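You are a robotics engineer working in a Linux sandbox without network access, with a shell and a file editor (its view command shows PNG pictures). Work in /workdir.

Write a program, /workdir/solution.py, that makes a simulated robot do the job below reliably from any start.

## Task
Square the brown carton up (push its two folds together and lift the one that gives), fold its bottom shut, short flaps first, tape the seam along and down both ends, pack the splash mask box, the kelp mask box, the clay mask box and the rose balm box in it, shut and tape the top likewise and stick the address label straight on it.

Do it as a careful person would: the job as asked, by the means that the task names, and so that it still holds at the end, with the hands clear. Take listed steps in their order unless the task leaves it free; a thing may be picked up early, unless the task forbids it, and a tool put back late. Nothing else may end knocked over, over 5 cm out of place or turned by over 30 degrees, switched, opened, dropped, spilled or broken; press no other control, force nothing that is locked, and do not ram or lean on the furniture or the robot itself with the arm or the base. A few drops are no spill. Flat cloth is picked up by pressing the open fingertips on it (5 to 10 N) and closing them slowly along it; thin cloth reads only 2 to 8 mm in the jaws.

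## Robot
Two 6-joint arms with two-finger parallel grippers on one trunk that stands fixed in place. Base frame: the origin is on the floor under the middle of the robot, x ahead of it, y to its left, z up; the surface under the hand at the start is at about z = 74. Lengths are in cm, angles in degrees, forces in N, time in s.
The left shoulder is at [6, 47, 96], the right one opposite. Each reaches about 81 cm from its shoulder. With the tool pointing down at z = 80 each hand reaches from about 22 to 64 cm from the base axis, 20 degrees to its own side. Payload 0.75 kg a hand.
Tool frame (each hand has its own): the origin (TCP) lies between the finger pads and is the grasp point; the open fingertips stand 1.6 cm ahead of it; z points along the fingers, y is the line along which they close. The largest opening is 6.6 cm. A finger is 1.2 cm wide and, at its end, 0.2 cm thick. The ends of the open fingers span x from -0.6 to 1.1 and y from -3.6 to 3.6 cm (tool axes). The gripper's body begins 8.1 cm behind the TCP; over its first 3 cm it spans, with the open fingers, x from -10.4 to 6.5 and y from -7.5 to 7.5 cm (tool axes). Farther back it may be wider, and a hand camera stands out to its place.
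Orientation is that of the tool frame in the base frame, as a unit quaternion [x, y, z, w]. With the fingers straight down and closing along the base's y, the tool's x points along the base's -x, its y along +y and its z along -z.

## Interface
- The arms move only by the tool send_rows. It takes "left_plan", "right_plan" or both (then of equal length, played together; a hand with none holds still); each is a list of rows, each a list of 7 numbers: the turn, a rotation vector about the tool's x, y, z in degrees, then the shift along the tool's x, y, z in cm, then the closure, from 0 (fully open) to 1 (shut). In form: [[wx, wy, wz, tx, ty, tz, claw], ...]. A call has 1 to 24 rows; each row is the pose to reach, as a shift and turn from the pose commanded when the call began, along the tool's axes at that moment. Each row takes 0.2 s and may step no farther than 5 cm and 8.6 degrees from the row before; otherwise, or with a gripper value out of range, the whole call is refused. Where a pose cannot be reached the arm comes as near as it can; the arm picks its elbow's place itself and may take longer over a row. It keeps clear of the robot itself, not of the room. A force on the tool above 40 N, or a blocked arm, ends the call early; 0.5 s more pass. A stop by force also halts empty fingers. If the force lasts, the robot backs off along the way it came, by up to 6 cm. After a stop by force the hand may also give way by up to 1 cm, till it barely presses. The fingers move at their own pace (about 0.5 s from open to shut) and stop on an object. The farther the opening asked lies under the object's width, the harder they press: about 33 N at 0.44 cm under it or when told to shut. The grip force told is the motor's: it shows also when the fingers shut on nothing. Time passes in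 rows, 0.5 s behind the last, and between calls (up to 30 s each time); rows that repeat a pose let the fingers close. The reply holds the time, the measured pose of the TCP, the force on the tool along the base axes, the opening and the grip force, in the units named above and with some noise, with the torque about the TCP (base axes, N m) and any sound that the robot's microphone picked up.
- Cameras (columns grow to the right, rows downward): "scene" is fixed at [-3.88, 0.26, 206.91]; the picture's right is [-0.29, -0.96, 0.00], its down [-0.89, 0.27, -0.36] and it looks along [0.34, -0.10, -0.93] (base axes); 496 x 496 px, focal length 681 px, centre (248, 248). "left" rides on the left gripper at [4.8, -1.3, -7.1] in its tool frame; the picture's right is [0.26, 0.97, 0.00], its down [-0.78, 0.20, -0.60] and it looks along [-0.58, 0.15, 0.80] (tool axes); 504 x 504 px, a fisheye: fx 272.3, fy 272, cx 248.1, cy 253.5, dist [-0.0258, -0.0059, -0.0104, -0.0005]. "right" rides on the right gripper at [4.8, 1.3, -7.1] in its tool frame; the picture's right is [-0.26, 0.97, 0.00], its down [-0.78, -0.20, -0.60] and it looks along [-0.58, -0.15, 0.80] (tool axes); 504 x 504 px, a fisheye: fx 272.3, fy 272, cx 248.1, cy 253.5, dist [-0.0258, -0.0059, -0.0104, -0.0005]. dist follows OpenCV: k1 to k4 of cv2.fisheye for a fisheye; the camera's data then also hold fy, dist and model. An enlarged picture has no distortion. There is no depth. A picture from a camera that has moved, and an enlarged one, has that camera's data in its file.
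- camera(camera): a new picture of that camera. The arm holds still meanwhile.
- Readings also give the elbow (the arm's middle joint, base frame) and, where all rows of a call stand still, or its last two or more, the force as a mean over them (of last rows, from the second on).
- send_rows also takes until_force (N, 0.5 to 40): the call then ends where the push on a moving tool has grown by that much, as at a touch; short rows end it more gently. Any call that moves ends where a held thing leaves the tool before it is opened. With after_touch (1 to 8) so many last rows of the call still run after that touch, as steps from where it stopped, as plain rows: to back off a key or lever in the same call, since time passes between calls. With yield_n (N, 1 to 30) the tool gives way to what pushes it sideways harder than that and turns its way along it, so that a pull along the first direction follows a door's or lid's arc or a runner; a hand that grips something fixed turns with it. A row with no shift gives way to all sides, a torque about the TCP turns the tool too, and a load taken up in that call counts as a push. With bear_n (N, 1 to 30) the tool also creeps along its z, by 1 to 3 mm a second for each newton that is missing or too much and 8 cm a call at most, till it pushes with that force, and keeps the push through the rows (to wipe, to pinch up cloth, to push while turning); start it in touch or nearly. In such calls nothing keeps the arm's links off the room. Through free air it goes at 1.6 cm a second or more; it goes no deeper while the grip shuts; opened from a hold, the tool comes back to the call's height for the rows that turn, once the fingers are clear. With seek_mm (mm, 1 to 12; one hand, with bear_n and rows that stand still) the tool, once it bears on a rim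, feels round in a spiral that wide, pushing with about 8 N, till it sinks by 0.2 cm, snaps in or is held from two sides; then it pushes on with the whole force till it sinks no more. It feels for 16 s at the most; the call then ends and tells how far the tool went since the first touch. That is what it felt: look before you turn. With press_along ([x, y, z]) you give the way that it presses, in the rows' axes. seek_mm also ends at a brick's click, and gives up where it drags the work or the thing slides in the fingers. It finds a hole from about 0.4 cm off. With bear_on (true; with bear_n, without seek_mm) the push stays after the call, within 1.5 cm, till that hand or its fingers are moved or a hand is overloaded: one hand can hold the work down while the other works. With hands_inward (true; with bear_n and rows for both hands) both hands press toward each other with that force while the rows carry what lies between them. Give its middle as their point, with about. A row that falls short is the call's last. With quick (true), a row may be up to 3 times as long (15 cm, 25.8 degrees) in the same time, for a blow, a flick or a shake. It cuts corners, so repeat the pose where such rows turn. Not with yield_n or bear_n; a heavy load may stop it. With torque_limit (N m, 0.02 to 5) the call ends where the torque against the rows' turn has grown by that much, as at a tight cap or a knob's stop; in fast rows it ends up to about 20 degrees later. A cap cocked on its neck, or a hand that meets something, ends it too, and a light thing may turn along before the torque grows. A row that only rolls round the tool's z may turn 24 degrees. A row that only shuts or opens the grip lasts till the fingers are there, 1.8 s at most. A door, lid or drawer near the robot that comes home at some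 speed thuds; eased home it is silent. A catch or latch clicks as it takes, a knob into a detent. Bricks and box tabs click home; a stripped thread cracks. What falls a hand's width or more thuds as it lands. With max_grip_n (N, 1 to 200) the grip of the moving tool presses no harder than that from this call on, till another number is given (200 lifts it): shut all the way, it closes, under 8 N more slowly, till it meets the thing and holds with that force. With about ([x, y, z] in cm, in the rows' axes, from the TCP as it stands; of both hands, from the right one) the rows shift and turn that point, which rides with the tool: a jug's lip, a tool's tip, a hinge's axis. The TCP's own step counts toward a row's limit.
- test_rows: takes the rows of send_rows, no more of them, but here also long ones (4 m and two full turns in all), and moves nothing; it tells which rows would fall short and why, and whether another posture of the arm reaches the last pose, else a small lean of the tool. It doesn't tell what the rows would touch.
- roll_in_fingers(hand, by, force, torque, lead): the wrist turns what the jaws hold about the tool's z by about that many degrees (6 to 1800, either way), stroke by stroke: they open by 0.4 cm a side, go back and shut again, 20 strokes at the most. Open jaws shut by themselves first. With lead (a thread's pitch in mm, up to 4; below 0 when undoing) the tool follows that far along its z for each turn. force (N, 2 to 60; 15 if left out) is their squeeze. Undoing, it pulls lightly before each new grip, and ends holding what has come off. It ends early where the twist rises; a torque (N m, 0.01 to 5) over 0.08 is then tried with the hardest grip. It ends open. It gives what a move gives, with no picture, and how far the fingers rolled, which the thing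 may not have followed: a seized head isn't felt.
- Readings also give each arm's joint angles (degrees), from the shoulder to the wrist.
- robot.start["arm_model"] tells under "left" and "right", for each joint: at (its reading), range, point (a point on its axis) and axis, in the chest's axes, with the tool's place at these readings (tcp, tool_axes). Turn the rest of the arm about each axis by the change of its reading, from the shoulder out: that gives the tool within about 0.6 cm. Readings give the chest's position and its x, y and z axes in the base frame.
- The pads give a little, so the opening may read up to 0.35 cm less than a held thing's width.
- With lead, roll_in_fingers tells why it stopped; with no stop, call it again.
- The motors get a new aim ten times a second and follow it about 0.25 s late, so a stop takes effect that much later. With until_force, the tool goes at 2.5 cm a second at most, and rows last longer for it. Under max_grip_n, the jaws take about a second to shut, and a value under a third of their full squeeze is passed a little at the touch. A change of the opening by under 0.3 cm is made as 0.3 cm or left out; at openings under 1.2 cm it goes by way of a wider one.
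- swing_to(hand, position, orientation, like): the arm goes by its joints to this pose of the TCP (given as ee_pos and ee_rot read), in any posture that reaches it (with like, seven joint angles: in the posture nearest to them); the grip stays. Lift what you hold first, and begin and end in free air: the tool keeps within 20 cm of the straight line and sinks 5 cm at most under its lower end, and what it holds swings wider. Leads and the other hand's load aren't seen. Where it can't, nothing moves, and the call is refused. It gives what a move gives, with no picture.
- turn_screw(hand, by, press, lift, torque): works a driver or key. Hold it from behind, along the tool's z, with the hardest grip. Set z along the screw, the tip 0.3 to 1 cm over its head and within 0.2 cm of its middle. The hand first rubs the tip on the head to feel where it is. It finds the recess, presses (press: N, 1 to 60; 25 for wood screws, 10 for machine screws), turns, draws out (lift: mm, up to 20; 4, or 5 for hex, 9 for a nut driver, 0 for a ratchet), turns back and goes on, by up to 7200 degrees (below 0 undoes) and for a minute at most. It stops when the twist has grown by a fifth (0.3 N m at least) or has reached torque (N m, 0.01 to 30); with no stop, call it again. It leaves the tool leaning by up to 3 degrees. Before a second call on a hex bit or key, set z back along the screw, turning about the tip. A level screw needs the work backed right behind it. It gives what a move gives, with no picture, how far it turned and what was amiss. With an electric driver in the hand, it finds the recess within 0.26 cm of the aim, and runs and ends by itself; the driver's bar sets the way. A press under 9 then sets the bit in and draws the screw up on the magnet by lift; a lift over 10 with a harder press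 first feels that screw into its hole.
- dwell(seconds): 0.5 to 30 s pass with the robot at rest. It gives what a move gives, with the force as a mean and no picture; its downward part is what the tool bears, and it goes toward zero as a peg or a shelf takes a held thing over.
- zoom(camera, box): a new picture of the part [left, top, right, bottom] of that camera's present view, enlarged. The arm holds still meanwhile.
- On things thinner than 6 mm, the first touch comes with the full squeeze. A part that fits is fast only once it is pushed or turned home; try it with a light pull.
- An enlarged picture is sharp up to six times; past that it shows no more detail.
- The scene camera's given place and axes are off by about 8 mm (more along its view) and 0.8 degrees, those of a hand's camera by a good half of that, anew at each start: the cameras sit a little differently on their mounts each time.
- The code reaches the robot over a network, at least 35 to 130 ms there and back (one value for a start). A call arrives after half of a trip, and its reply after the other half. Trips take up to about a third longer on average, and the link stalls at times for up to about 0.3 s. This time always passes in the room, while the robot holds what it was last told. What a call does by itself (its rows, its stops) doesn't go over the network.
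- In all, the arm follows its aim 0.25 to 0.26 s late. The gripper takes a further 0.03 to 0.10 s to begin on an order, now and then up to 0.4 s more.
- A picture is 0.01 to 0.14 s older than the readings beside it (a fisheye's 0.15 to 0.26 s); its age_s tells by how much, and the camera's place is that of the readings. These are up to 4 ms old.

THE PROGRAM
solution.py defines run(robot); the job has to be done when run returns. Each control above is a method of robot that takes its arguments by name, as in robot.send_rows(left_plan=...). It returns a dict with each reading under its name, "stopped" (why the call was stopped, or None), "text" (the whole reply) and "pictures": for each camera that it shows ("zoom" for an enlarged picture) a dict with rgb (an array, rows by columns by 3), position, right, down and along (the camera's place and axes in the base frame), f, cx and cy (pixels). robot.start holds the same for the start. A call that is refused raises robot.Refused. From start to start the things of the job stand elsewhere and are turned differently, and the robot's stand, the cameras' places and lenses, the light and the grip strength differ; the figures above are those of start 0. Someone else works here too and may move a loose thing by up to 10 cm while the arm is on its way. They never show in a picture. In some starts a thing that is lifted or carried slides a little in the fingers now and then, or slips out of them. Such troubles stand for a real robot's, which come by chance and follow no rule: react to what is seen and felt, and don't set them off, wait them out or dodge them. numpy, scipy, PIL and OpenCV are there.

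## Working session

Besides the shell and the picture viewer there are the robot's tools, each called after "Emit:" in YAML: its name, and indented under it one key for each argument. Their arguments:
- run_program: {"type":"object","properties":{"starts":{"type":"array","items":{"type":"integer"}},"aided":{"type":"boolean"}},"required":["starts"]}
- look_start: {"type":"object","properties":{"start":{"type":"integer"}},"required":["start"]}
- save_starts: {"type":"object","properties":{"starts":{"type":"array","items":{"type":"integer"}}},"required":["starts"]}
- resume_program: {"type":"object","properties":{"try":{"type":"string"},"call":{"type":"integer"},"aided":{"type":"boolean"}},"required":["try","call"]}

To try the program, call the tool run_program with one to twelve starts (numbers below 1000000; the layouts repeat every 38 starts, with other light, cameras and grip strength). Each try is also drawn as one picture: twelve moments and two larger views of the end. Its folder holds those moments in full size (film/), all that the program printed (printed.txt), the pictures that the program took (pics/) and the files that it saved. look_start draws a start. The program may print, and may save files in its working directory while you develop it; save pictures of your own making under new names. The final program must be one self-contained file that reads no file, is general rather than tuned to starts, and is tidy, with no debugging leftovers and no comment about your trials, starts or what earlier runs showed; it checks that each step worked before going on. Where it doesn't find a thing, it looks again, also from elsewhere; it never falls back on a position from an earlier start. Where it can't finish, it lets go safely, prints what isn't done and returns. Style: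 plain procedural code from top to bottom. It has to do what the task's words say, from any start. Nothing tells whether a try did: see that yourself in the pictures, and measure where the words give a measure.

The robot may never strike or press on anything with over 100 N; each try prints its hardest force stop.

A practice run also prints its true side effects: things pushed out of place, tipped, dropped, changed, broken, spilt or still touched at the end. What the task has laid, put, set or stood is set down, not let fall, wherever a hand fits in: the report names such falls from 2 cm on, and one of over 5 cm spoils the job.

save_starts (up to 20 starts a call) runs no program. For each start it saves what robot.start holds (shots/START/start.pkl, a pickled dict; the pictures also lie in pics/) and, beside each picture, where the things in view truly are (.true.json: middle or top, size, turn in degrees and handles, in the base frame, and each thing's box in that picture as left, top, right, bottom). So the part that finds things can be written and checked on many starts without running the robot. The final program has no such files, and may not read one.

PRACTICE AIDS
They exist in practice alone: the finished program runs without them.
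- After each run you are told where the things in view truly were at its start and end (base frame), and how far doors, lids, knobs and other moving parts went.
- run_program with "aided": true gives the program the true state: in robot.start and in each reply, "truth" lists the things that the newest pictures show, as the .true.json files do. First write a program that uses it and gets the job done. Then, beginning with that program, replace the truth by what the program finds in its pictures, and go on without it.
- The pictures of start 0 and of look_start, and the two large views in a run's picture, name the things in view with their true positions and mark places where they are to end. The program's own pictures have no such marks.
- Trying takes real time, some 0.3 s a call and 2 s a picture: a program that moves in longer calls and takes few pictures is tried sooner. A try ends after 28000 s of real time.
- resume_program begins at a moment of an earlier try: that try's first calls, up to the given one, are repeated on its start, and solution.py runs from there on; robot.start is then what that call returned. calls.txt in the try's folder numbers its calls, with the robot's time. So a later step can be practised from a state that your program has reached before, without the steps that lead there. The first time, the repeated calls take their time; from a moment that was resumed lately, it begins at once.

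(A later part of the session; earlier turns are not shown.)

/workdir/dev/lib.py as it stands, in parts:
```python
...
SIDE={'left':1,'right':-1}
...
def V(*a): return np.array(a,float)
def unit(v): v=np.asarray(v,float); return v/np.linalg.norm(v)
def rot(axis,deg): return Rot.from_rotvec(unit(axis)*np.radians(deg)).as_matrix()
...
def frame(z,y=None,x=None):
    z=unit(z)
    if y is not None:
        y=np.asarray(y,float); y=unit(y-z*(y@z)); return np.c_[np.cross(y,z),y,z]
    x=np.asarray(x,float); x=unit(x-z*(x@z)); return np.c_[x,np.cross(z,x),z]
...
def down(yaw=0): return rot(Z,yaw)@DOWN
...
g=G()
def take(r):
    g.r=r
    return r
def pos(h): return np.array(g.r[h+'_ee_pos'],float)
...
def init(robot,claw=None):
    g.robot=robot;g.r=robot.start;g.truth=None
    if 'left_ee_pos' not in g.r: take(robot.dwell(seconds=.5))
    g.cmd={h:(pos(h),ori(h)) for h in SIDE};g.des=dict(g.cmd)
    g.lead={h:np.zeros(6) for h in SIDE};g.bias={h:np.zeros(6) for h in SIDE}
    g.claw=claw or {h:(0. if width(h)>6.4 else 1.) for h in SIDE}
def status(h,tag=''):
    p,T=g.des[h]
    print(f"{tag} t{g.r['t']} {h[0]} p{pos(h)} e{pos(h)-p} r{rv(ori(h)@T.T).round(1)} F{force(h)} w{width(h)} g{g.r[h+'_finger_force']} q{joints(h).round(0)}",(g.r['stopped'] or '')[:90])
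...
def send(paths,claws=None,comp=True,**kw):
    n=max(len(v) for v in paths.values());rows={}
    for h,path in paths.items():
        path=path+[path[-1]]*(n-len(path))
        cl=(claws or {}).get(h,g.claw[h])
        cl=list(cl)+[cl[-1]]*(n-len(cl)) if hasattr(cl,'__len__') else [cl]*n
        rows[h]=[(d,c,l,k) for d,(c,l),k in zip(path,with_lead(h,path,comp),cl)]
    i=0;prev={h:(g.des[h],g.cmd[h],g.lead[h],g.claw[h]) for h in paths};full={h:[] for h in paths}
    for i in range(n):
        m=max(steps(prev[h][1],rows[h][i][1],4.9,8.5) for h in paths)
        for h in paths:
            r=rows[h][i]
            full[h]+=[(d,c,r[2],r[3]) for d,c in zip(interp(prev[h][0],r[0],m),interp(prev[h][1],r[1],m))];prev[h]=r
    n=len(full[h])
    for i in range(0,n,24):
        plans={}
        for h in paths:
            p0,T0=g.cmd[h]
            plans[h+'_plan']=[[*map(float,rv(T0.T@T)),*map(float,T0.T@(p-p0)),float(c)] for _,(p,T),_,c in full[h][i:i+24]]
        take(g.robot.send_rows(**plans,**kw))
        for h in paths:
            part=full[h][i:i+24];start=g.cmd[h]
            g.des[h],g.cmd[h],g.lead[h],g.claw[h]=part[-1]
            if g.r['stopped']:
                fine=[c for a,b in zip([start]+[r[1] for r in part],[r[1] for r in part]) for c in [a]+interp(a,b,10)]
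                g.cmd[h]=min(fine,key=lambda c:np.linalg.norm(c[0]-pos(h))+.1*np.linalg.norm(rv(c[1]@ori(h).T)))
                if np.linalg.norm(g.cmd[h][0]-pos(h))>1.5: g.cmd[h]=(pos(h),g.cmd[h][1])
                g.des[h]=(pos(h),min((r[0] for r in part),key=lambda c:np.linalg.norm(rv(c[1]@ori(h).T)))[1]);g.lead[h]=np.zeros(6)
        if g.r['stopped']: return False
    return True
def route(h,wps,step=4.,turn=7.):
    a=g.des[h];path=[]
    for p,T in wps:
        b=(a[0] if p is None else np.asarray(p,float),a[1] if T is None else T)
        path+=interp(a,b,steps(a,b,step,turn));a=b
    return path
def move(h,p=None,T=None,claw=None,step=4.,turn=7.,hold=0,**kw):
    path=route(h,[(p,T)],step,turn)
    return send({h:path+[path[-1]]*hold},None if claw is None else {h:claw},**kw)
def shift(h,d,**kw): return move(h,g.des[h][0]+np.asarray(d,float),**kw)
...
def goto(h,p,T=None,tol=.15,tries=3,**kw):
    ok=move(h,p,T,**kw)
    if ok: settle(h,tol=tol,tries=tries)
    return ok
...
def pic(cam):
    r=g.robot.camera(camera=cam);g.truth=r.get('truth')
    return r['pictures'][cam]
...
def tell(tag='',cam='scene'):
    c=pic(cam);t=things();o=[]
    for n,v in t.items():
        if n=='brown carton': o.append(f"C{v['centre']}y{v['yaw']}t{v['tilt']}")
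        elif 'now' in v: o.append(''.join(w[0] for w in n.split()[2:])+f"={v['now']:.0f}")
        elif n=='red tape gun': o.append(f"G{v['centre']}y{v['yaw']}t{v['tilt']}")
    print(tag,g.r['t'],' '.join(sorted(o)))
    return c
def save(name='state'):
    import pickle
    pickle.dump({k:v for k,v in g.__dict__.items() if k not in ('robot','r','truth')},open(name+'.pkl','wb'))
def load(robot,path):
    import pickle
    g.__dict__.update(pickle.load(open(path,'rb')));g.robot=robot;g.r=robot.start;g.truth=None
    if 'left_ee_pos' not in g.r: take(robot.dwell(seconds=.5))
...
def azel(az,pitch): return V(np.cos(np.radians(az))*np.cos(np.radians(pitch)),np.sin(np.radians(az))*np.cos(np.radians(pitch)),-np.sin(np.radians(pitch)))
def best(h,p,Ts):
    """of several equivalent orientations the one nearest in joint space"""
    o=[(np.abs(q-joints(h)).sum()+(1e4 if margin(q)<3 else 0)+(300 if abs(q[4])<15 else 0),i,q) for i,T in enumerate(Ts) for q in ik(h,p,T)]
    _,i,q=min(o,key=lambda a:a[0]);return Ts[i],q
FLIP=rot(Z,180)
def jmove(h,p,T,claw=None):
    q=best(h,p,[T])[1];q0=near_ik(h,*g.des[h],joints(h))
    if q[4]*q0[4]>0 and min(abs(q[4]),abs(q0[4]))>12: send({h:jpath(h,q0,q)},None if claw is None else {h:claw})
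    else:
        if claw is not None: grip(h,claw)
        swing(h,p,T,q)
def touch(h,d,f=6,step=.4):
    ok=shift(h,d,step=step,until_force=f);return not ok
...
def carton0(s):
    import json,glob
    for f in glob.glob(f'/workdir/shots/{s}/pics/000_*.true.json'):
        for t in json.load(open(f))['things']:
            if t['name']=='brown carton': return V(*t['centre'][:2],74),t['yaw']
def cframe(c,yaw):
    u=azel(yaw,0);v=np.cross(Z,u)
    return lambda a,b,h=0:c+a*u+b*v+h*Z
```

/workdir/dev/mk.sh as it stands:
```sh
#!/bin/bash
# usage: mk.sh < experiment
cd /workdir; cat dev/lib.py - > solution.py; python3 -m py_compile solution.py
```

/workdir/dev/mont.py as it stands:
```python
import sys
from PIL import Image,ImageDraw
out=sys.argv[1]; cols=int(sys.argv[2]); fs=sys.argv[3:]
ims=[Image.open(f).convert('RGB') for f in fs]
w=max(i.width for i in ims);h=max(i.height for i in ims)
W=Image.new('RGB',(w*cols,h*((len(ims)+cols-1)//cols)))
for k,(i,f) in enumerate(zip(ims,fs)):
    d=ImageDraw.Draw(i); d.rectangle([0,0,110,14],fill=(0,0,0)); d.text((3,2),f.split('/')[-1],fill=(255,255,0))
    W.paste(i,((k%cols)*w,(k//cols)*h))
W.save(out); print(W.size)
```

View /workdir/view/a.png

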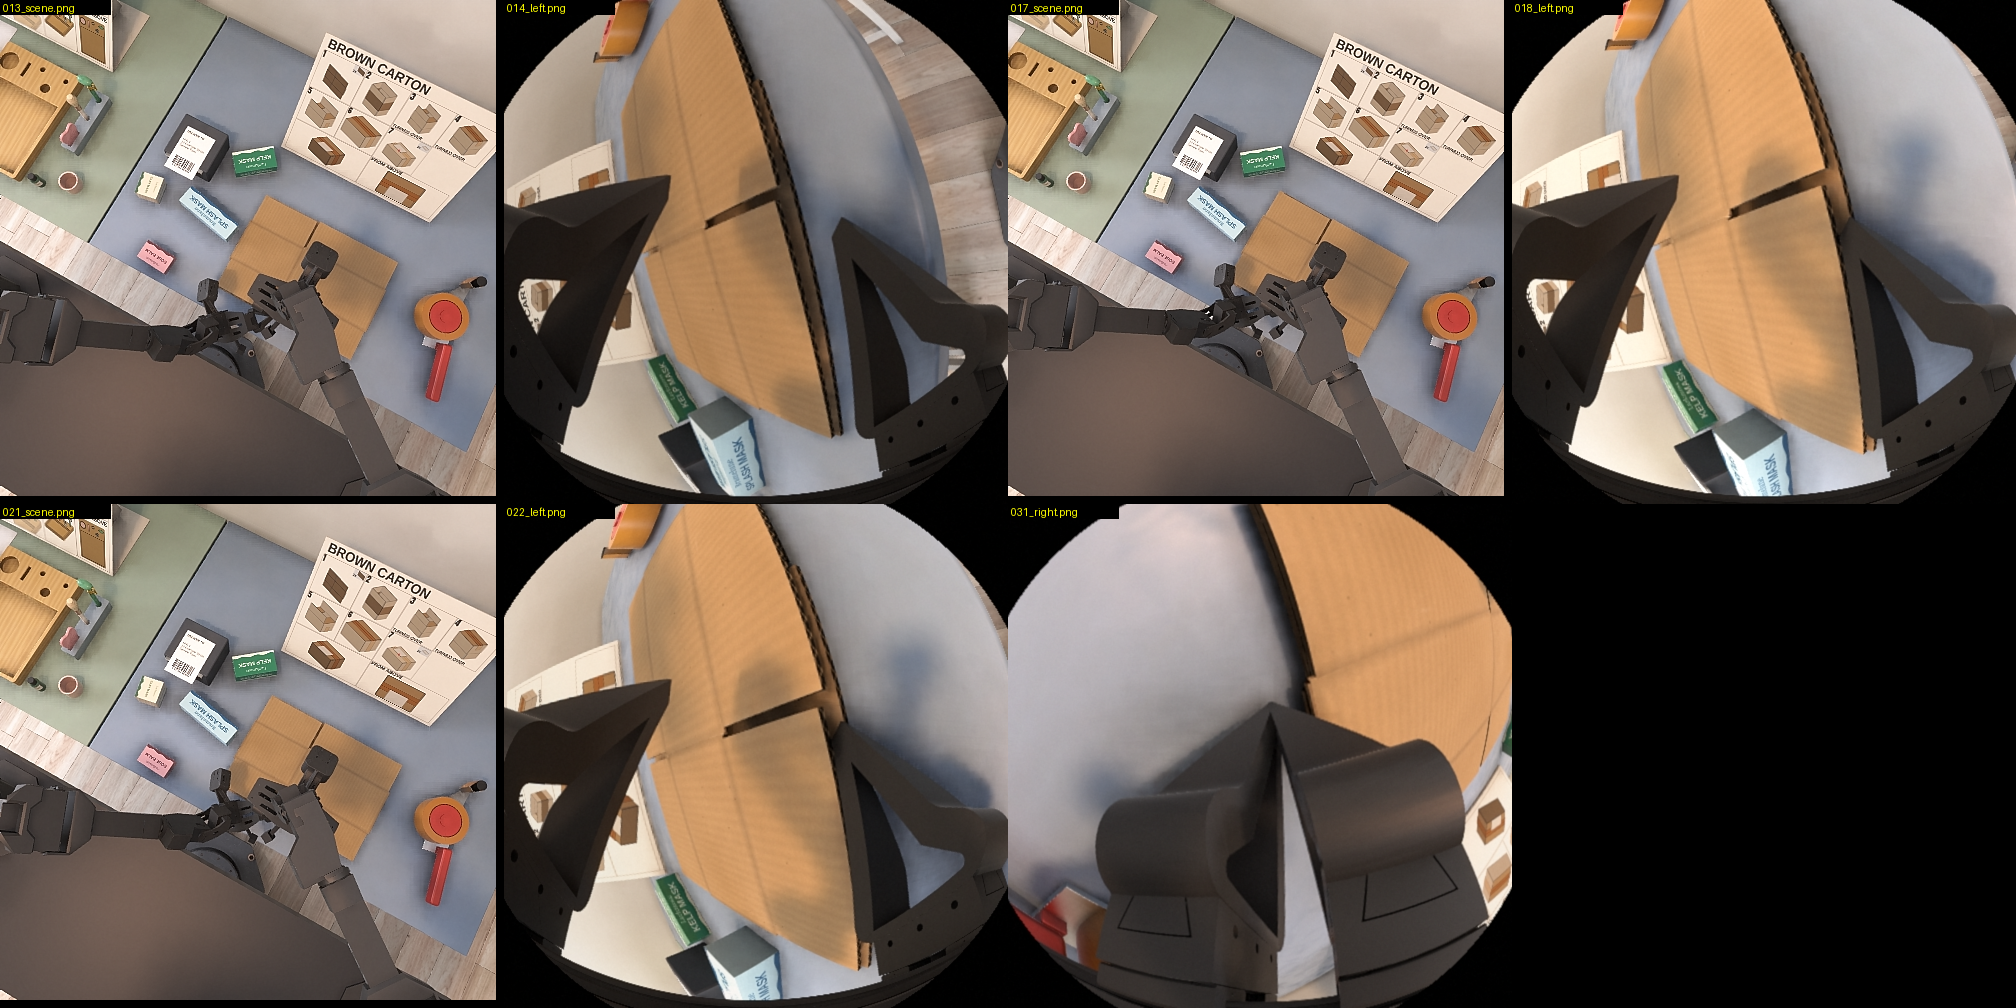

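```bash
cd /workdir; dev/mk.sh <<'E'
def run(robot):
    load(robot,'/workdir/runs/022_start24/state.pkl')
    shift('left',V(0,0,-1),step=.3);status('left','pin')
    shift('right',V(.6,0,0))
    touch('right',V(0,3,0),6);status('right');tell();pic('right')
    p0=pos('right')
    for a in (5,10,15,20,30):
        r=np.radians(a)
        move('right',p0+V(0,.4+14.9*(1-np.cos(r)),14.9*(np.sin(r)-.035)),step=.4);status('right');status('left');tell();pic('left')
    save()
E
```

```text
(no output)
```

Emit:
resume_program:
  try: "022_start24"
  call: 28
  aided: true

```text
start 24: the program ran to its end; ended at 43 s after 20 calls; force stops 0; side effects: order carton left bottom is still touched; order carton front bottom is still touched; picture: runs/023_start24/film.png
truly, at the start (base frame, cm): brown carton middle [46.2, -3.3, 74.2], turned -90.0 degrees; splash mask box middle [47.6, 17.2, 76.3], turned 78.0 degrees; brown carton inside top [41.2, -3.3, 81.8], turned -90.0 degrees; kelp mask box middle [65.0, 14.0, 75.8], turned 129.0 degrees; clay mask box middle [46.6, 33.3, 76.3], turned -170.0 degrees; rose balm box middle [32.3, 23.3, 75.6], turned 86.0 degrees; address label middle [57.7, 27.8, 81.5], turned -90.0 degrees; brown carton front bottom flap middle [36.8, -3.3, 74.2], turned to 0.0 degrees (shut 90.0, open 0.0); brown carton back bottom flap middle [36.8, -18.2, 75.1], turned to 0.0 degrees (shut 90.0, open 0.0); brown carton left bottom flap middle [37.2, 0.3, 74.8], turned to 0.0 degrees (shut 90.0, open 0.0); brown carton back wall middle [46.2, -18.2, 75.1], turned to 178.0 degrees (shut 90.0, open 0.0); brown carton left wall middle [46.2, 0.3, 74.8], turned to 2.0 degrees (shut 90.0, open 0.0); label feeder middle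 [60.3, 27.7, 77.7], turned -90.0 degrees; small pink bowl middle [38.2, 51.7, 75.8], turned -90.0 degrees; brown carton front top flap middle [55.6, -3.3, 74.2], turned to 0.0 degrees (shut 90.0, open 0.0); brown carton left top flap middle [55.2, 0.3, 74.8], turned to 0.0 degrees (shut 90.0, open 0.0)
truly, at the end (base frame, cm): brown carton middle [47.7, -3.4, 74.2], turned -90.0 degrees; splash mask box middle [47.6, 17.2, 76.3], turned 78.0 degrees; brown carton inside top [42.7, -3.4, 81.9], turned -90.0 degrees; kelp mask box middle [65.0, 14.0, 75.8], turned 129.0 degrees; clay mask box middle [46.6, 33.3, 76.3], turned -170.0 degrees; rose balm box middle [32.3, 23.3, 75.6], turned 86.0 degrees; address label middle [57.7, 27.8, 81.5], turned -90.0 degrees; brown carton front bottom flap middle [38.3, -3.4, 74.2], turned to -0.0 degrees (shut 90.0, open 0.0); brown carton left bottom flap middle [38.7, 0.1, 74.9], turned to -0.1 degrees (shut 90.0, open 0.0); brown carton right bottom flap middle [38.7, -21.9, 74.5], turned to -0.0 degrees (shut 90.0, open 0.0); brown carton back bottom flap middle [38.3, -18.4, 75.1], turned to 0.0 degrees (shut 90.0, open 0.0); brown carton back wall middle [47.7, -18.4, 75.1], turned to 177.9 degrees (shut 90.0, open 0.0); brown carton left wall middle [47.7, 0.1, 74.8], turned to 2.1 degrees (shut 90.0, open 0.0); red tape gun middle [48.6, -44.4, 76.9], turned 10.0 degrees; brown carton back top flap middle [57.1, -18.3, 75.1], turned to 0.0 degrees (shut 90.0, open 0.0); brown carton front top flap middle [57.1, -3.4, 74.2], turned to 0.0 degrees (shut 90.0, open 0.0)
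truly, parts that move: brown carton front bottom flap turns from 90 (shut) to 0 (open) degrees: 0 at the start, -0.1 to 0 on the way, -0 at the end; brown carton back bottom flap turns from 90 (shut) to 0 (open) degrees: 0 at the start, 0 to 0 on the way, 0 at the end; brown carton left bottom flap turns from 90 (shut) to 0 (open) degrees: 0 at the start, -0.5 to 0 on the way, -0.1 at the end; brown carton back wall turns from 90 (shut) to 0 (open) degrees: 178 at the start, 177.8 to 178 on the way, 177.9 at the end; brown carton left wall turns from 90 (shut) to 0 (open) degrees: 2 at the start, 2 to 2.2 on the way, 2.1 at the end; brown carton front top flap turns from 90 (shut) to 0 (open) degrees: 0 at the start, 0 to 0 on the way, 0 at the end; brown carton left top flap turns from 90 (shut) to 0 (open) degrees: 0 at the start, 0 to 0 on the way, 0 at the end; brown carton back top flap turns from 90 (shut) to 0 (open) degrees: 0 at the start, 0 to 0 on the way, 0 at the end
pin t30.7 l p[35.83 -6.11 78.2 ] e[ 0.07 -0.74  1.6 ] r[-2.  -1.1 -0.5] F[-1.9  2.9  6.3] w6.55 g0.1 q[ 66.  46.  93.  55. -20.  49.] 
 t33.9 r p[ 43.46 -30.28  75.54] e[0. 0. 0.] r[-0.  -0.5 -1.3] F[ 0.4 -1.  -0.2] w0.0 g23.0 q[ 13.  32. 113.  44.  36. -22.] stopped in row 8 (right hand): the force on the tool changed by as much as was asked; the 
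 33.9 C[47.7, -3.4, 74.2]y-90.0t0 G[48.6, -44.4, 76.9]y10.0t0 bbf=0 btf=0 bw=178 fbf=-0 lbf=-0 lw=2 rbf=-0 rw=2
 t35.5 r p[ 43.81 -30.24  76.49] e[ 0.35 -0.42  0.17] r[-0.3 -0.3 -0.7] F[ 0.1  0.  -0.3] w0.0 g23.3 q[ 13.  31. 112.  41.  38. -20.] 
 t35.5 l p[35.96 -6.07 78.22] e[ 0.2  -0.7   1.62] r[-2.1 -1.3 -0.3] F[-0.7  0.1  1.7] w6.59 g0.1 q[ 66.  46.  93.  55. -20.  49.] 
 35.5 C[47.7, -3.4, 74.2]y-90.0t0 G[48.6, -44.4, 76.9]y10.0t0 bbf=0 btf=0 bw=178 fbf=-0 lbf=0 lw=2 rbf=-0 rw=2
 t37.2 r p[ 43.92 -30.1   77.79] e[ 0.46 -0.45  0.18] r[-0.2 -0.5 -0.8] F[ 0.1 -0.1 -2.2] w0.0 g23.4 q[ 13.  29. 112.  40.  39. -18.] 
 t37.2 l p[35.96 -6.08 78.23] e[ 0.2  -0.71  1.63] r[-2.1 -1.3 -0.3] F[-0.6  0.   0.9] w6.59 g0.0 q[ 66.  46.  93.  55. -20.  49.] 
 37.2 C[47.7, -3.4, 74.2]y-90.0t0 G[48.6, -44.4, 76.9]y10.0t0 bbf=0 btf=0 bw=178 fbf=-0 lbf=-0 lw=2 rbf=-0 rw=2
 t38.9 r p[ 43.93 -29.74  79.11] e[ 0.47 -0.37  0.24] r[-0.2 -0.6 -0.8] F[-0.4 -0.5 -1. ] w0.0 g22.4 q[ 13.  27. 112.  38.  41. -16.] 
 t38.9 l p[35.96 -6.08 78.23] e[ 0.2  -0.71  1.63] r[-2.1 -1.2 -0.3] F[-0.6 -0.2  0.9] w6.59 g0.0 q[ 66.  46.  93.  55. -20.  49.] 
 38.9 C[47.7, -3.4, 74.2]y-90.0t0 G[48.6, -44.4, 76.9]y10.0t0 bbf=0 btf=0 bw=178 fbf=-0 lbf=-0 lw=2 rbf=-0 rw=2
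 t40.6 r p[ 43.9  -29.42  80.25] e[ 0.44 -0.44  0.14] r[-0.2 -0.5 -0.8] F[-0.1  0.5 -1.4] w0.0 g23.2 q[ 14.  26. 112.  37.  42. -14.] 
 t40.6 l p[35.96 -6.08 78.23] e[ 0.2  -0.71  1.63] r[-2.1 -1.2 -0.3] F[-0.4  0.5  0.4] w6.59 g0.0 q[ 66.  46.  93.  55. -20.  49.] 
 40.6 C[47.7, -3.4, 74.2]y-90.0t0 G[48.6, -44.4, 76.9]y10.0t0 bbf=0 btf=0 bw=178 fbf=-0 lbf=-0 lw=2 rbf=-0 rw=2
 t42.9 r p[ 43.85 -28.41  82.6 ] e[ 0.39 -0.53  0.13] r[-0.3 -0.4 -0.7] F[ 0.7  0.  -1.8] w0.0 g23.3 q[ 15.  23. 110.  35.  45.  -9.] 
 t42.9 l p[35.96 -6.08 78.24] e[ 0.2  -0.71  1.64] r[-2.1 -1.2 -0.3] F[0.2 0.4 0.1] w6.59 g0.0 q[ 66.  46.  93.  55. -20.  49.] 
 42.9 C[47.7, -3.4, 74.2]y-90.0t0 G[48.6, -44.4, 76.9]y10.0t0 bbf=0 btf=0 bw=178 fbf=-0 lbf=-0 lw=2 rbf=-0 rw=2
```

```bash
cd /workdir; r=$(ls -d runs/* | sort | tail -1); python3 dev/mont.py view/a.png 3 $(ls $r/pics/*_left.png | tail -5) $(ls $r/pics/*_scene.png | tail -1)
```

```text
(1512, 1008)
```

View /workdir/view/a.png

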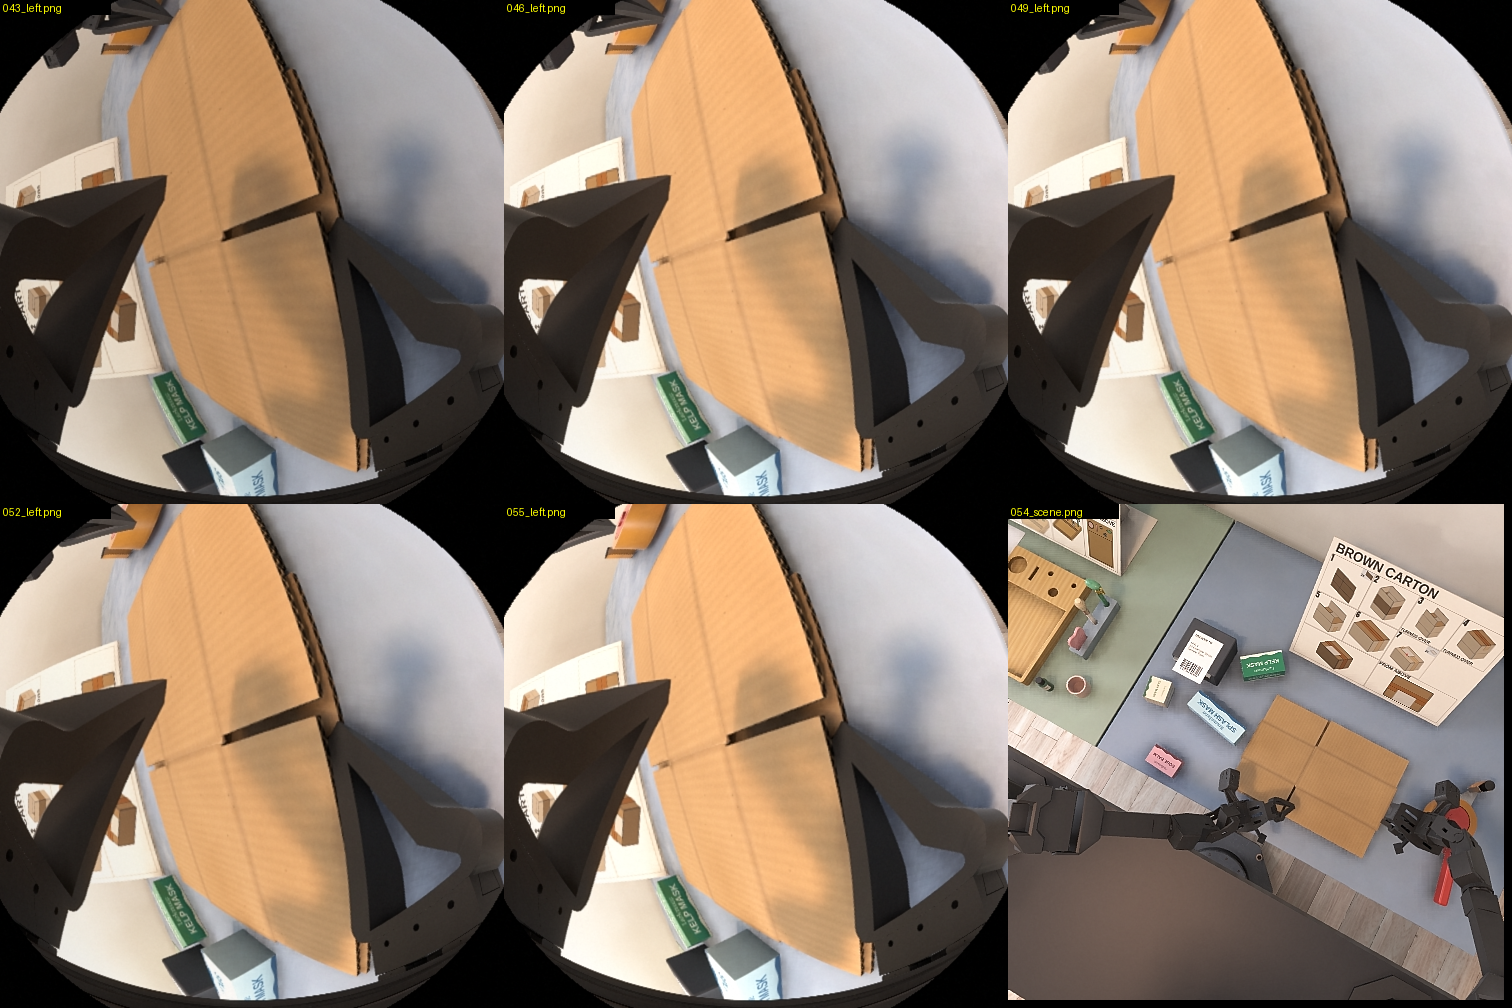

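```bash
cd /workdir; cat >> dev/lib.py <<'E'
def bear(h,d,f,path=None,n=4,**kw):
    T=g.cmd[h][1]
    ok=send({h:path or [g.des[h]]*n},bear_n=f,press_along=[float(v) for v in T.T@unit(d)],**kw)
    return ok
E
dev/mk.sh <<'E'
def run(robot):
    load(robot,'/workdir/runs/022_start24/state.pkl')
    shift('left',V(0,0,-1),step=.3);status('left','pin')
    take(robot.dwell(seconds=2));status('left','dwell')
    shift('right',V(.6,0,0));status('left','other')
    shift('left',V(0,0,0));status('left','zero')
    shift('left',V(0,0,0));status('left','zero')
    shift('right',V(0,0,0),hold=10);status('left','other')
    shift('left',V(0,0,0));status('left','zero')
    bear('left',-Z,12,bear_on=True);status('left','bear');print(g.r['text'][:900])
    shift('right',V(0,0,0),hold=10);status('left','other')
    bear('right',Y,7);status('right');status('left');tell()
    print(g.r['text'][:300])
    p0=g.des['right'][0]
    for a in (5,10,15,20,30):
        r=np.radians(a)
        bear('right',Y,7,route('right',[(p0+V(0,14.9*(1-np.cos(r)),14.9*(np.sin(r)-.035)),None)],.4));status('right');status('left');tell();pic('left')
    save()
E
```

```text
(no output)
```

Emit:
resume_program:
  try: "022_start24"
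  call: 28
  aided: true

```text
start 24: the program ran to its end; ended at 54 s after 26 calls; force stops 0; side effects: order carton left bottom is still touched; order carton front bottom is still touched; picture: runs/024_start24/film.png
truly, at the start (base frame, cm): brown carton middle [46.2, -3.3, 74.2], turned -90.0 degrees; splash mask box middle [47.6, 17.2, 76.3], turned 78.0 degrees; brown carton inside top [41.2, -3.3, 81.8], turned -90.0 degrees; kelp mask box middle [65.0, 14.0, 75.8], turned 129.0 degrees; clay mask box middle [46.6, 33.3, 76.3], turned -170.0 degrees; rose balm box middle [32.3, 23.3, 75.6], turned 86.0 degrees; address label middle [57.7, 27.8, 81.5], turned -90.0 degrees; brown carton front bottom flap middle [36.8, -3.3, 74.2], turned to 0.0 degrees (shut 90.0, open 0.0); brown carton back bottom flap middle [36.8, -18.2, 75.1], turned to 0.0 degrees (shut 90.0, open 0.0); brown carton left bottom flap middle [37.2, 0.3, 74.8], turned to 0.0 degrees (shut 90.0, open 0.0); brown carton back wall middle [46.2, -18.2, 75.1], turned to 178.0 degrees (shut 90.0, open 0.0); brown carton left wall middle [46.2, 0.3, 74.8], turned to 2.0 degrees (shut 90.0, open 0.0); label feeder middle [60.3, 27.7, 77.7], turned -90.0 degrees; small pink bowl middle [38.2, 51.7, 75.8], turned -90.0 degrees; brown carton front top flap middle [55.6, -3.3, 74.2], turned to 0.0 degrees (shut 90.0, open 0.0); brown carton left top flap middle [55.2, 0.3, 74.8], turned to 0.0 degrees (shut 90.0, open 0.0)
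truly, at the end (base frame, cm): brown carton middle [47.9, -3.0, 74.2], turned -89.0 degrees; splash mask box middle [47.6, 17.2, 76.3], turned 78.0 degrees; brown carton inside top [42.9, -3.1, 81.9], turned -89.0 degrees; kelp mask box middle [65.0, 14.0, 75.8], turned 129.0 degrees; clay mask box middle [46.6, 33.3, 76.3], turned -170.0 degrees; rose balm box middle [32.3, 23.3, 75.6], turned 86.0 degrees; address label middle [57.7, 27.8, 81.5], turned -90.0 degrees; brown carton front bottom flap middle [38.5, -3.1, 74.2], turned to -0.1 degrees (shut 90.0, open 0.0); brown carton left bottom flap middle [38.8, 0.4, 75.0], turned to -0.5 degrees (shut 90.0, open 0.0); brown carton right bottom flap middle [39.2, -21.6, 74.6], turned to -0.2 degrees (shut 90.0, open 0.0); brown carton back bottom flap middle [38.7, -18.1, 75.3], turned to 0.6 degrees (shut 90.0, open 0.0); brown carton back wall middle [48.1, -18.0, 75.3], turned to 177.1 degrees (shut 90.0, open 0.0); brown carton left wall middle [47.8, 0.5, 75.0], turned to 2.9 degrees (shut 90.0, open 0.0); brown carton back top flap middle [57.5, -17.8, 75.3], turned to 0.0 degrees (shut 90.0, open 0.0); red tape gun middle [48.6, -44.4, 76.9], turned 10.0 degrees; brown carton front top flap middle [57.3, -2.9, 74.2], turned to 0.1 degrees (shut 90.0, open 0.0)
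truly, parts that move: brown carton front bottom flap turns from 90 (shut) to 0 (open) degrees: 0 at the start, -0.2 to 0 on the way, -0.1 at the end; brown carton back bottom flap turns from 90 (shut) to 0 (open) degrees: 0 at the start, 0 to 0.6 on the way, 0.6 at the end; brown carton left bottom flap turns from 90 (shut) to 0 (open) degrees: 0 at the start, -0.5 to 0.7 on the way, -0.5 at the end; brown carton back wall turns from 90 (shut) to 0 (open) degrees: 178 at the start, 160.7 to 178 on the way, 177.1 at the end; brown carton left wall turns from 90 (shut) to 0 (open) degrees: 2 at the start, 2 to 19.3 on the way, 2.9 at the end; brown carton front top flap turns from 90 (shut) to 0 (open) degrees: 0 at the start, 0 to 0.1 on the way, 0.1 at the end; brown carton left top flap turns from 90 (shut) to 0 (open) degrees: 0 at the start, 0 to 0 on the way, 0 at the end; brown carton right wall turns from 90 (shut) to 0 (open) degrees: 2 at the start, 2 to 19.3 on the way, 2.9 at the end
2.4 -2.6  0.8] w0.0 g22.5 q[ 12.  32. 114.  44.  37. -24.] 
 t45.2 l p[36.07 -6.51 78.15] e[ 0.31 -1.14  1.55] r[-2.9 -2.1 -0.5] F[-2.6  5.1 12.5] w6.48 g0.0 q[ 66.  47.  92.  52. -21.  52.] 
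 45.2 C[47.8, -4.2, 74.2]y-91.0t0 G[48.6, -44.4, 76.9]y10.0t0 bbf=0 btf=0 bw=178 fbf=-0 lbf=-0 lw=2 rbf=-0 rw=2
t: 45.2
left_ee_pos: [36.07, -6.51, 78.15]
left_ee_rot: [-0.337, 0.818, -0.433, 0.172]
left_contact_force: [-2.6, 5.1, 12.5]
left_mean force: [-3.4, 5.64, 12.24]
left_still pressing with: 12
left_torque: [0.21, 0.15, -0.02]
left_width: 6.48
left_finger_force: 0.0
left_joint angles: [65.9, 47.0, 0.0,
 t46.4 r p[ 43.04 -30.81  76.14] e[ 0.24  0.81 -0.19] r[-0.3  0.1 -0.6] F[ 0.5 -3.7 -3.4] w0.0 g22.7 q[ 12.  31. 114.  42.  38. -22.] 
 t46.4 l p[36.08 -6.56 78.15] e[ 0.32 -1.19  1.55] r[-3.  -2.2 -0.6] F[-0.2  2.2 10. ] w6.48 g0.0 q[ 66.  47.  92.  52. -21.  52.] 
 46.4 C[47.8, -4.1, 74.2]y-91.0t0 G[48.6, -44.4, 76.9]y10.0t0 bbf=0 btf=0 bw=176 fbf=-0 lbf=1 lw=4 rbf=-0 rw=4
 t48.0 r p[ 43.32 -30.58  77.48] e[ 0.52  0.87 -0.14] r[-0.7 -0.6 -1.1] F[ 1.  -5.5 -3.4] w0.0 g23.2 q[ 12.  29. 114.  40.  38. -19.] 
 t48.0 l p[36.2  -6.56 78.14] e[ 0.44 -1.19  1.54] r[-3.2 -2.1 -0.4] F[-3.   5.2 13. ] w6.48 g0.1 q[ 66.  47.  92.  52. -21.  52.] 
 48.0 C[47.9, -4.0, 74.2]y-90.0t0 G[48.6, -44.4, 76.9]y10.0t0 bbf=0 btf=0 bw=171 fbf=-0 lbf=1 lw=9 rbf=-0 rw=9
 t49.7 r p[ 43.38 -30.35  78.67] e[ 0.58  0.82 -0.21] r[-0.9 -0.4 -1.2] F[ 0.4 -6.4 -2.4] w0.0 g23.2 q[ 13.  27. 113.  38.  40. -16.] 
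 t49.7 l p[36.21 -6.57 78.14] e[ 0.45 -1.2   1.54] r[-3.2 -2.1 -0.4] F[-2.4  7.4 12.7] w6.48 g0.0 q[ 66.  47.  92.  52. -21.  52.] 
 49.7 C[47.9, -4.0, 74.2]y-90.0t0 G[48.6, -44.4, 76.9]y10.0t0 bbf=0 btf=0 bw=166 fbf=-0 lbf=1 lw=14 rbf=-0 rw=14
 t51.4 r p[ 43.25 -29.31  79.93] e[ 0.45  1.47 -0.19] r[-0.7 -0.3 -0.5] F[ 1.  -3.3 -2.6] w0.0 g22.4 q[ 14.  25. 113.  37.  41. -14.] 
 t51.4 l p[36.25 -6.6  78.14] e[ 0.49 -1.23  1.54] r[-3.3 -2.3 -0.4] F[-0.9  4.2 11.9] w6.48 g0.1 q[ 66.  47.  92.  52. -21.  52.] 
 51.4 C[47.8, -3.3, 74.2]y-90.0t0 G[48.6, -44.4, 76.9]y10.0t0 bbf=0 btf=0 bw=161 fbf=-0 lbf=1 lw=19 rbf=-0 rw=19
 t53.7 r p[ 42.83 -26.82  82.46] e[ 0.03  2.86 -0.02] r[-0.4 -0.2  0.3] F[-1.2 -1.  -1.7] w0.0 g22.9 q[ 18.  23. 111.  35.  44.  -8.] 
 t53.7 l p[36.4  -6.56 78.15] e[ 0.64 -1.19  1.55] r[-3.3 -2.3 -0.1] F[-2.5  4.9 12.1] w6.48 g0.1 q[ 66.  47.  92.  52. -21.  52.] 
 53.7 C[47.9, -3.0, 74.2]y-89.0t0 G[48.6, -44.4, 76.9]y10.0t0 bbf=1 btf=0 bw=177 fbf=-0 lbf=-0 lw=3 rbf=-0 rw=3
```

```bash
cd /workdir; r=$(ls -d runs/* | sort | tail -1); python3 dev/mont.py view/a.png 3 $(ls $r/pics/*_left.png | tail -5) $(ls $r/pics/*_scene.png | tail -1)
```

```text
(1512, 1008)
```

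View /workdir/view/a.png

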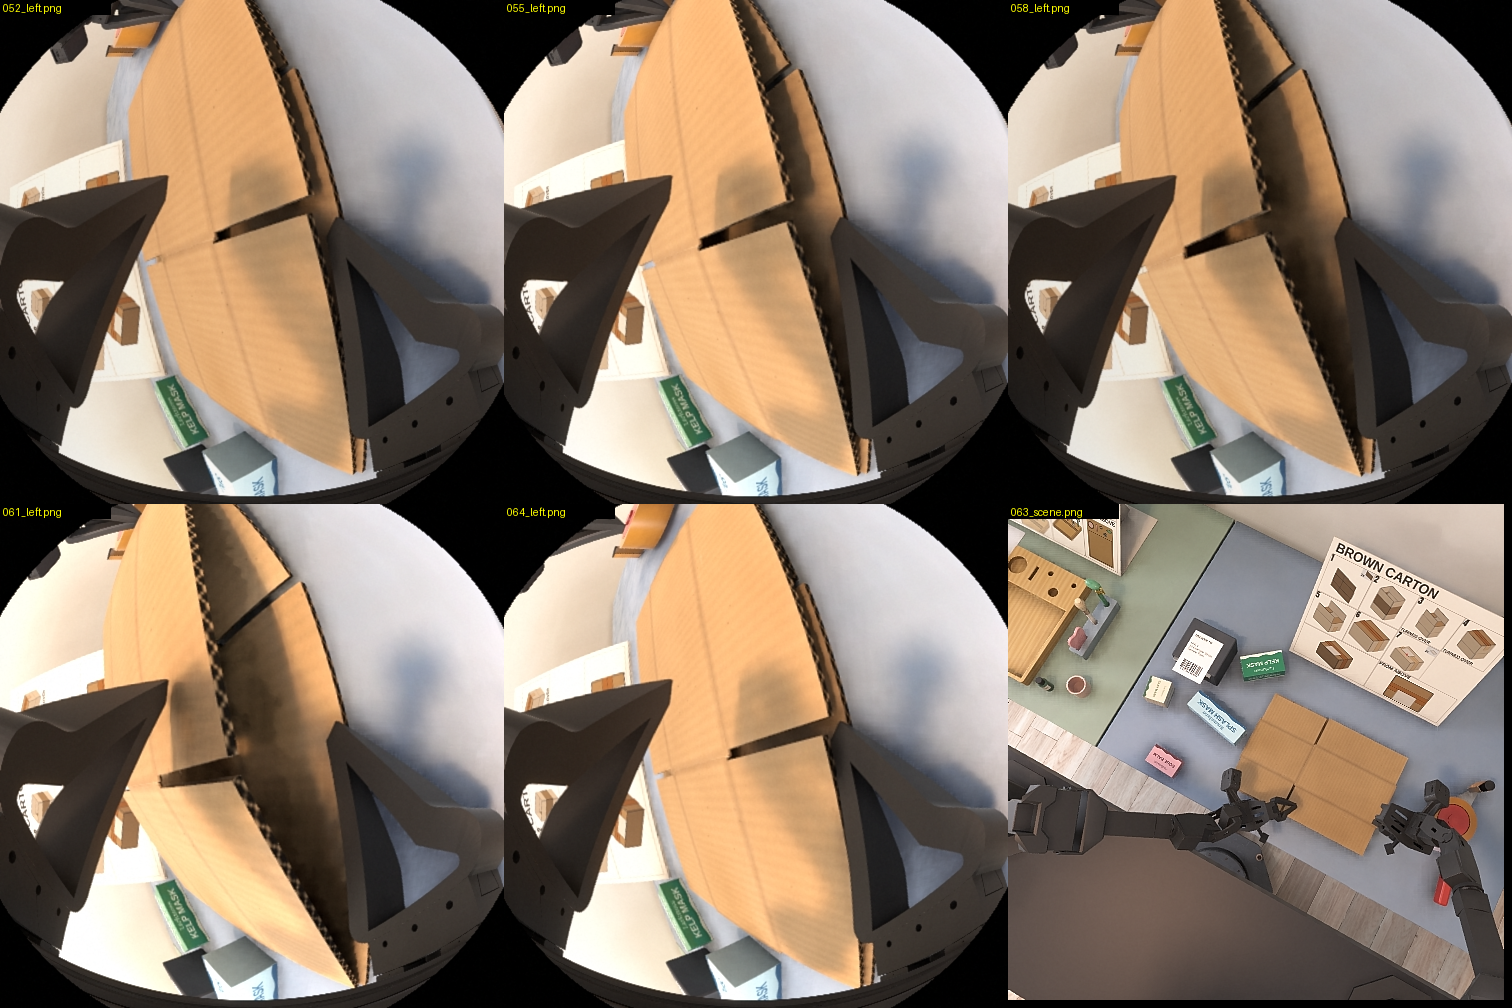

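```bash
cd /workdir; head -42 runs/024_start24/printed.txt | cut -c1-260
```

```text
pin t30.7 l p[35.8  -6.09 78.2 ] e[ 0.04 -0.72  1.6 ] r[-2.  -1.1 -0.5] F[-2.   3.1  6. ] w6.55 g0.1 q[ 66.  46.  93.  55. -20.  49.] 
dwell t33.3 l p[35.81 -6.12 78.2 ] e[ 0.05 -0.75  1.6 ] r[-2.  -1.2 -0.5] F[-1.5  3.1  5.8] w6.55 g0.1 q[ 66.  46.  93.  55. -20.  49.] 
other t34.1 l p[35.81 -6.13 78.2 ] e[ 0.05 -0.76  1.6 ] r[-2.  -1.2 -0.5] F[-2.4  3.5  6.1] w6.55 g0.1 q[ 66.  46.  93.  55. -20.  49.] 
zero t35.0 l p[35.82 -6.14 78.21] e[ 0.06 -0.77  1.61] r[-2.  -1.2 -0.5] F[-1.7  2.8  5.1] w6.55 g0.1 q[ 66.  46.  93.  55. -20.  49.] 
zero t35.8 l p[35.82 -6.14 78.2 ] e[ 0.06 -0.77  1.6 ] r[-2.  -1.2 -0.5] F[-1.9  3.3  6. ] w6.55 g0.1 q[ 66.  46.  93.  55. -20.  49.] 
other t38.6 l p[35.85 -6.18 78.24] e[ 0.09 -0.81  1.64] r[-2.1 -1.3 -0.5] F[-1.3  2.6  4.6] w6.55 g0.0 q[ 66.  46.  93.  55. -20.  49.] 
zero t39.4 l p[35.86 -6.19 78.24] e[ 0.1  -0.82  1.64] r[-2.1 -1.3 -0.5] F[-1.7  2.4  6. ] w6.55 g0.0 q[ 66.  46.  93.  55. -20.  49.] 
bear t40.9 l p[36.   -6.43 78.16] e[ 0.24 -1.06  1.56] r[-2.7 -1.9 -0.6] F[-4.3  5.8 11.4] w6.52 g0.1 q[ 66.  47.  92.  53. -20.  51.] 
t: 40.9
left_ee_pos: [36.0, -6.43, 78.16]
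left_ee_rot: [-0.337, 0.82, -0.431, 0.171]
left_contact_force: [-4.3, 5.8, 11.4]
left_mean force: [-3.39, 4.82, 10.06]
left_still pressing with: 12
left_torque: [0.22, 0.18, -0.06]
left_width: 6.52
left_finger_force: 0.1
left_joint angles: [65.9, 46.8, 0.0, 92.3, 53.0, -20.5, 51.2]
left_elbow: [16.6, 23.3, 112.19]
right_ee_pos: [42.93, -31.5, 75.52]
right_ee_rot: [-0.002, 0.976, 0.218, 0.001]
right_contact_force: [-1.2, 0.0, 1.4]
right_mean force: [-1.1, 0.08, 0.84]
right_torque: [0.02, 0.0, 0.04]
right_width: 0.0
right_finger_force: 22.9
right_joint angles: [10.7, 31.6, 0.0, 114.3, 43.5, 37.5, -25.5]
right_elbow: [26.4, -43.1, 118.39]
left joints allow a turn about the tool's z of: [230.0, -120.0]
chest position: [-0.01, 0.02, 95.98]
chest axes: [[1.0, 0.0, 0.0002], [0.0, 1.0, -0.0001], [-0.0002, 0.0001, 1.0]]
other t43.7 l p[36.05 -6.49 78.15] e[ 0.29 -1.12  1.55] r[-2.8 -1.9 -0.6] F[-3.3  5.8 12.5] w6.48 g0.0 q[ 66.  47.  92.  53. -21.  51.] 
 t45.2 r p[ 42.93 -30.91  75.43] e[ 0.13  0.77 -0.12] r[ 0.1  0.2 -0.4] F[-2.4 -2.6  0.8] w0.0 g22.5 q[ 12.  32. 114.  44.  37. -24.] 
 t45.2 l p[36.07 -6.51 78.15] e[ 0.31 -1.14  1.55] r[-2.9 -2.1 -0.5] F[-2.6  5.1 12.5] w6.48 g0.0 q[ 66.  47.  92.  52. -21.  52.] 
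 45.2 C[47.8, -4.2, 74.2]y-91.0t0 G[48.6, -44.4, 76.9]y10.0t0 bbf=0 btf=0 bw=178 fbf=-0 lbf=-0 lw=2 rbf=-0 rw=2
t: 45.2
left_ee_pos: [36.07, -6.51, 78.15]
left_ee_rot: [-0.337, 0.818, -0.433, 0.172]
left_contact_force: [-2.6, 5.1, 12.5]
left_mean force: [-3.4, 5.64, 12.24]
left_still pressing with: 12
left_torque: [0.21, 0.15, -0.02]
```

```bash
cd /workdir
python3 - <<'E'
import re
s=open('/workdir/dev/lib.py').read()
s=s.replace("        if g.r['stopped']: return False","        if g.r['stopped']:\n            for h in SIDE:\n                if h not in paths and np.linalg.norm(g.cmd[h][0]-pos(h))>1.2: g.cmd[h]=g.des[h]=(pos(h),g.cmd[h][1])\n            return False")
s=s.replace("    print(tag,g.r['t'],' '.join(sorted(o)))","    print(tag,g.r['t'],' '.join(sorted(o)).replace(', ',','))")
open('/workdir/dev/lib.py','w').write(s)
E
dev/mk.sh <<'E'
def run(robot):
    init(robot)
    c,yaw=carton0(24);P=cframe(c,yaw)
    z=azel(-10,45);T=frame(z,y=-Z)
    p=P(1.2,-15.2)
    TL,q=best('left',p+V(0,0,10),[T,T@FLIP]);print(q,TL[:,0])
    off=TL@V(.25,0,1.6)
    jmove('left',p-off+V(0,0,10),TL,claw=1);status('left')
    goto('left',p-off+V(0,0,1.5));status('left')
    touch('left',V(0,0,-3));status('left','touch');z0=pos('left')[2];print('table tip z',z0+off[2])
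    goto('left',V(*(p-off)[:2],z0+.8),step=.5,tol=.08);status('left')
    goto('left',V(*(P(1.2,-11.7)-off)[:2],z0+.75),step=.5,tol=.1);status('left');tell()
    bear('left',-Z,12,n=8,bear_on=True);status('left','pin');print('rel',pos('left')[2]-z0);tell();pic('left')
    TR=rot(X,25)@down(0)
    tip=lambda p:np.asarray(p)-TR[:,2]*1.6
    move('right',tip(P(28,-3,16)),TR,claw=1);goto('right',tip(P(27.2,-3,.6)));status('right')
    bear('right',Y,6,n=8);status('right');tell()
    p0=g.des['right'][0]
    for a in (10,20,30,45,60):
        r=np.radians(a)
        bear('right',Y,4,route('right',[(p0+V(0,14.9*(1-np.cos(r)),14.9*(np.sin(r)-.035)),None)],.6));status('right');status('left');tell();pic('left')
    save()
E
```

```text
(no output)
```

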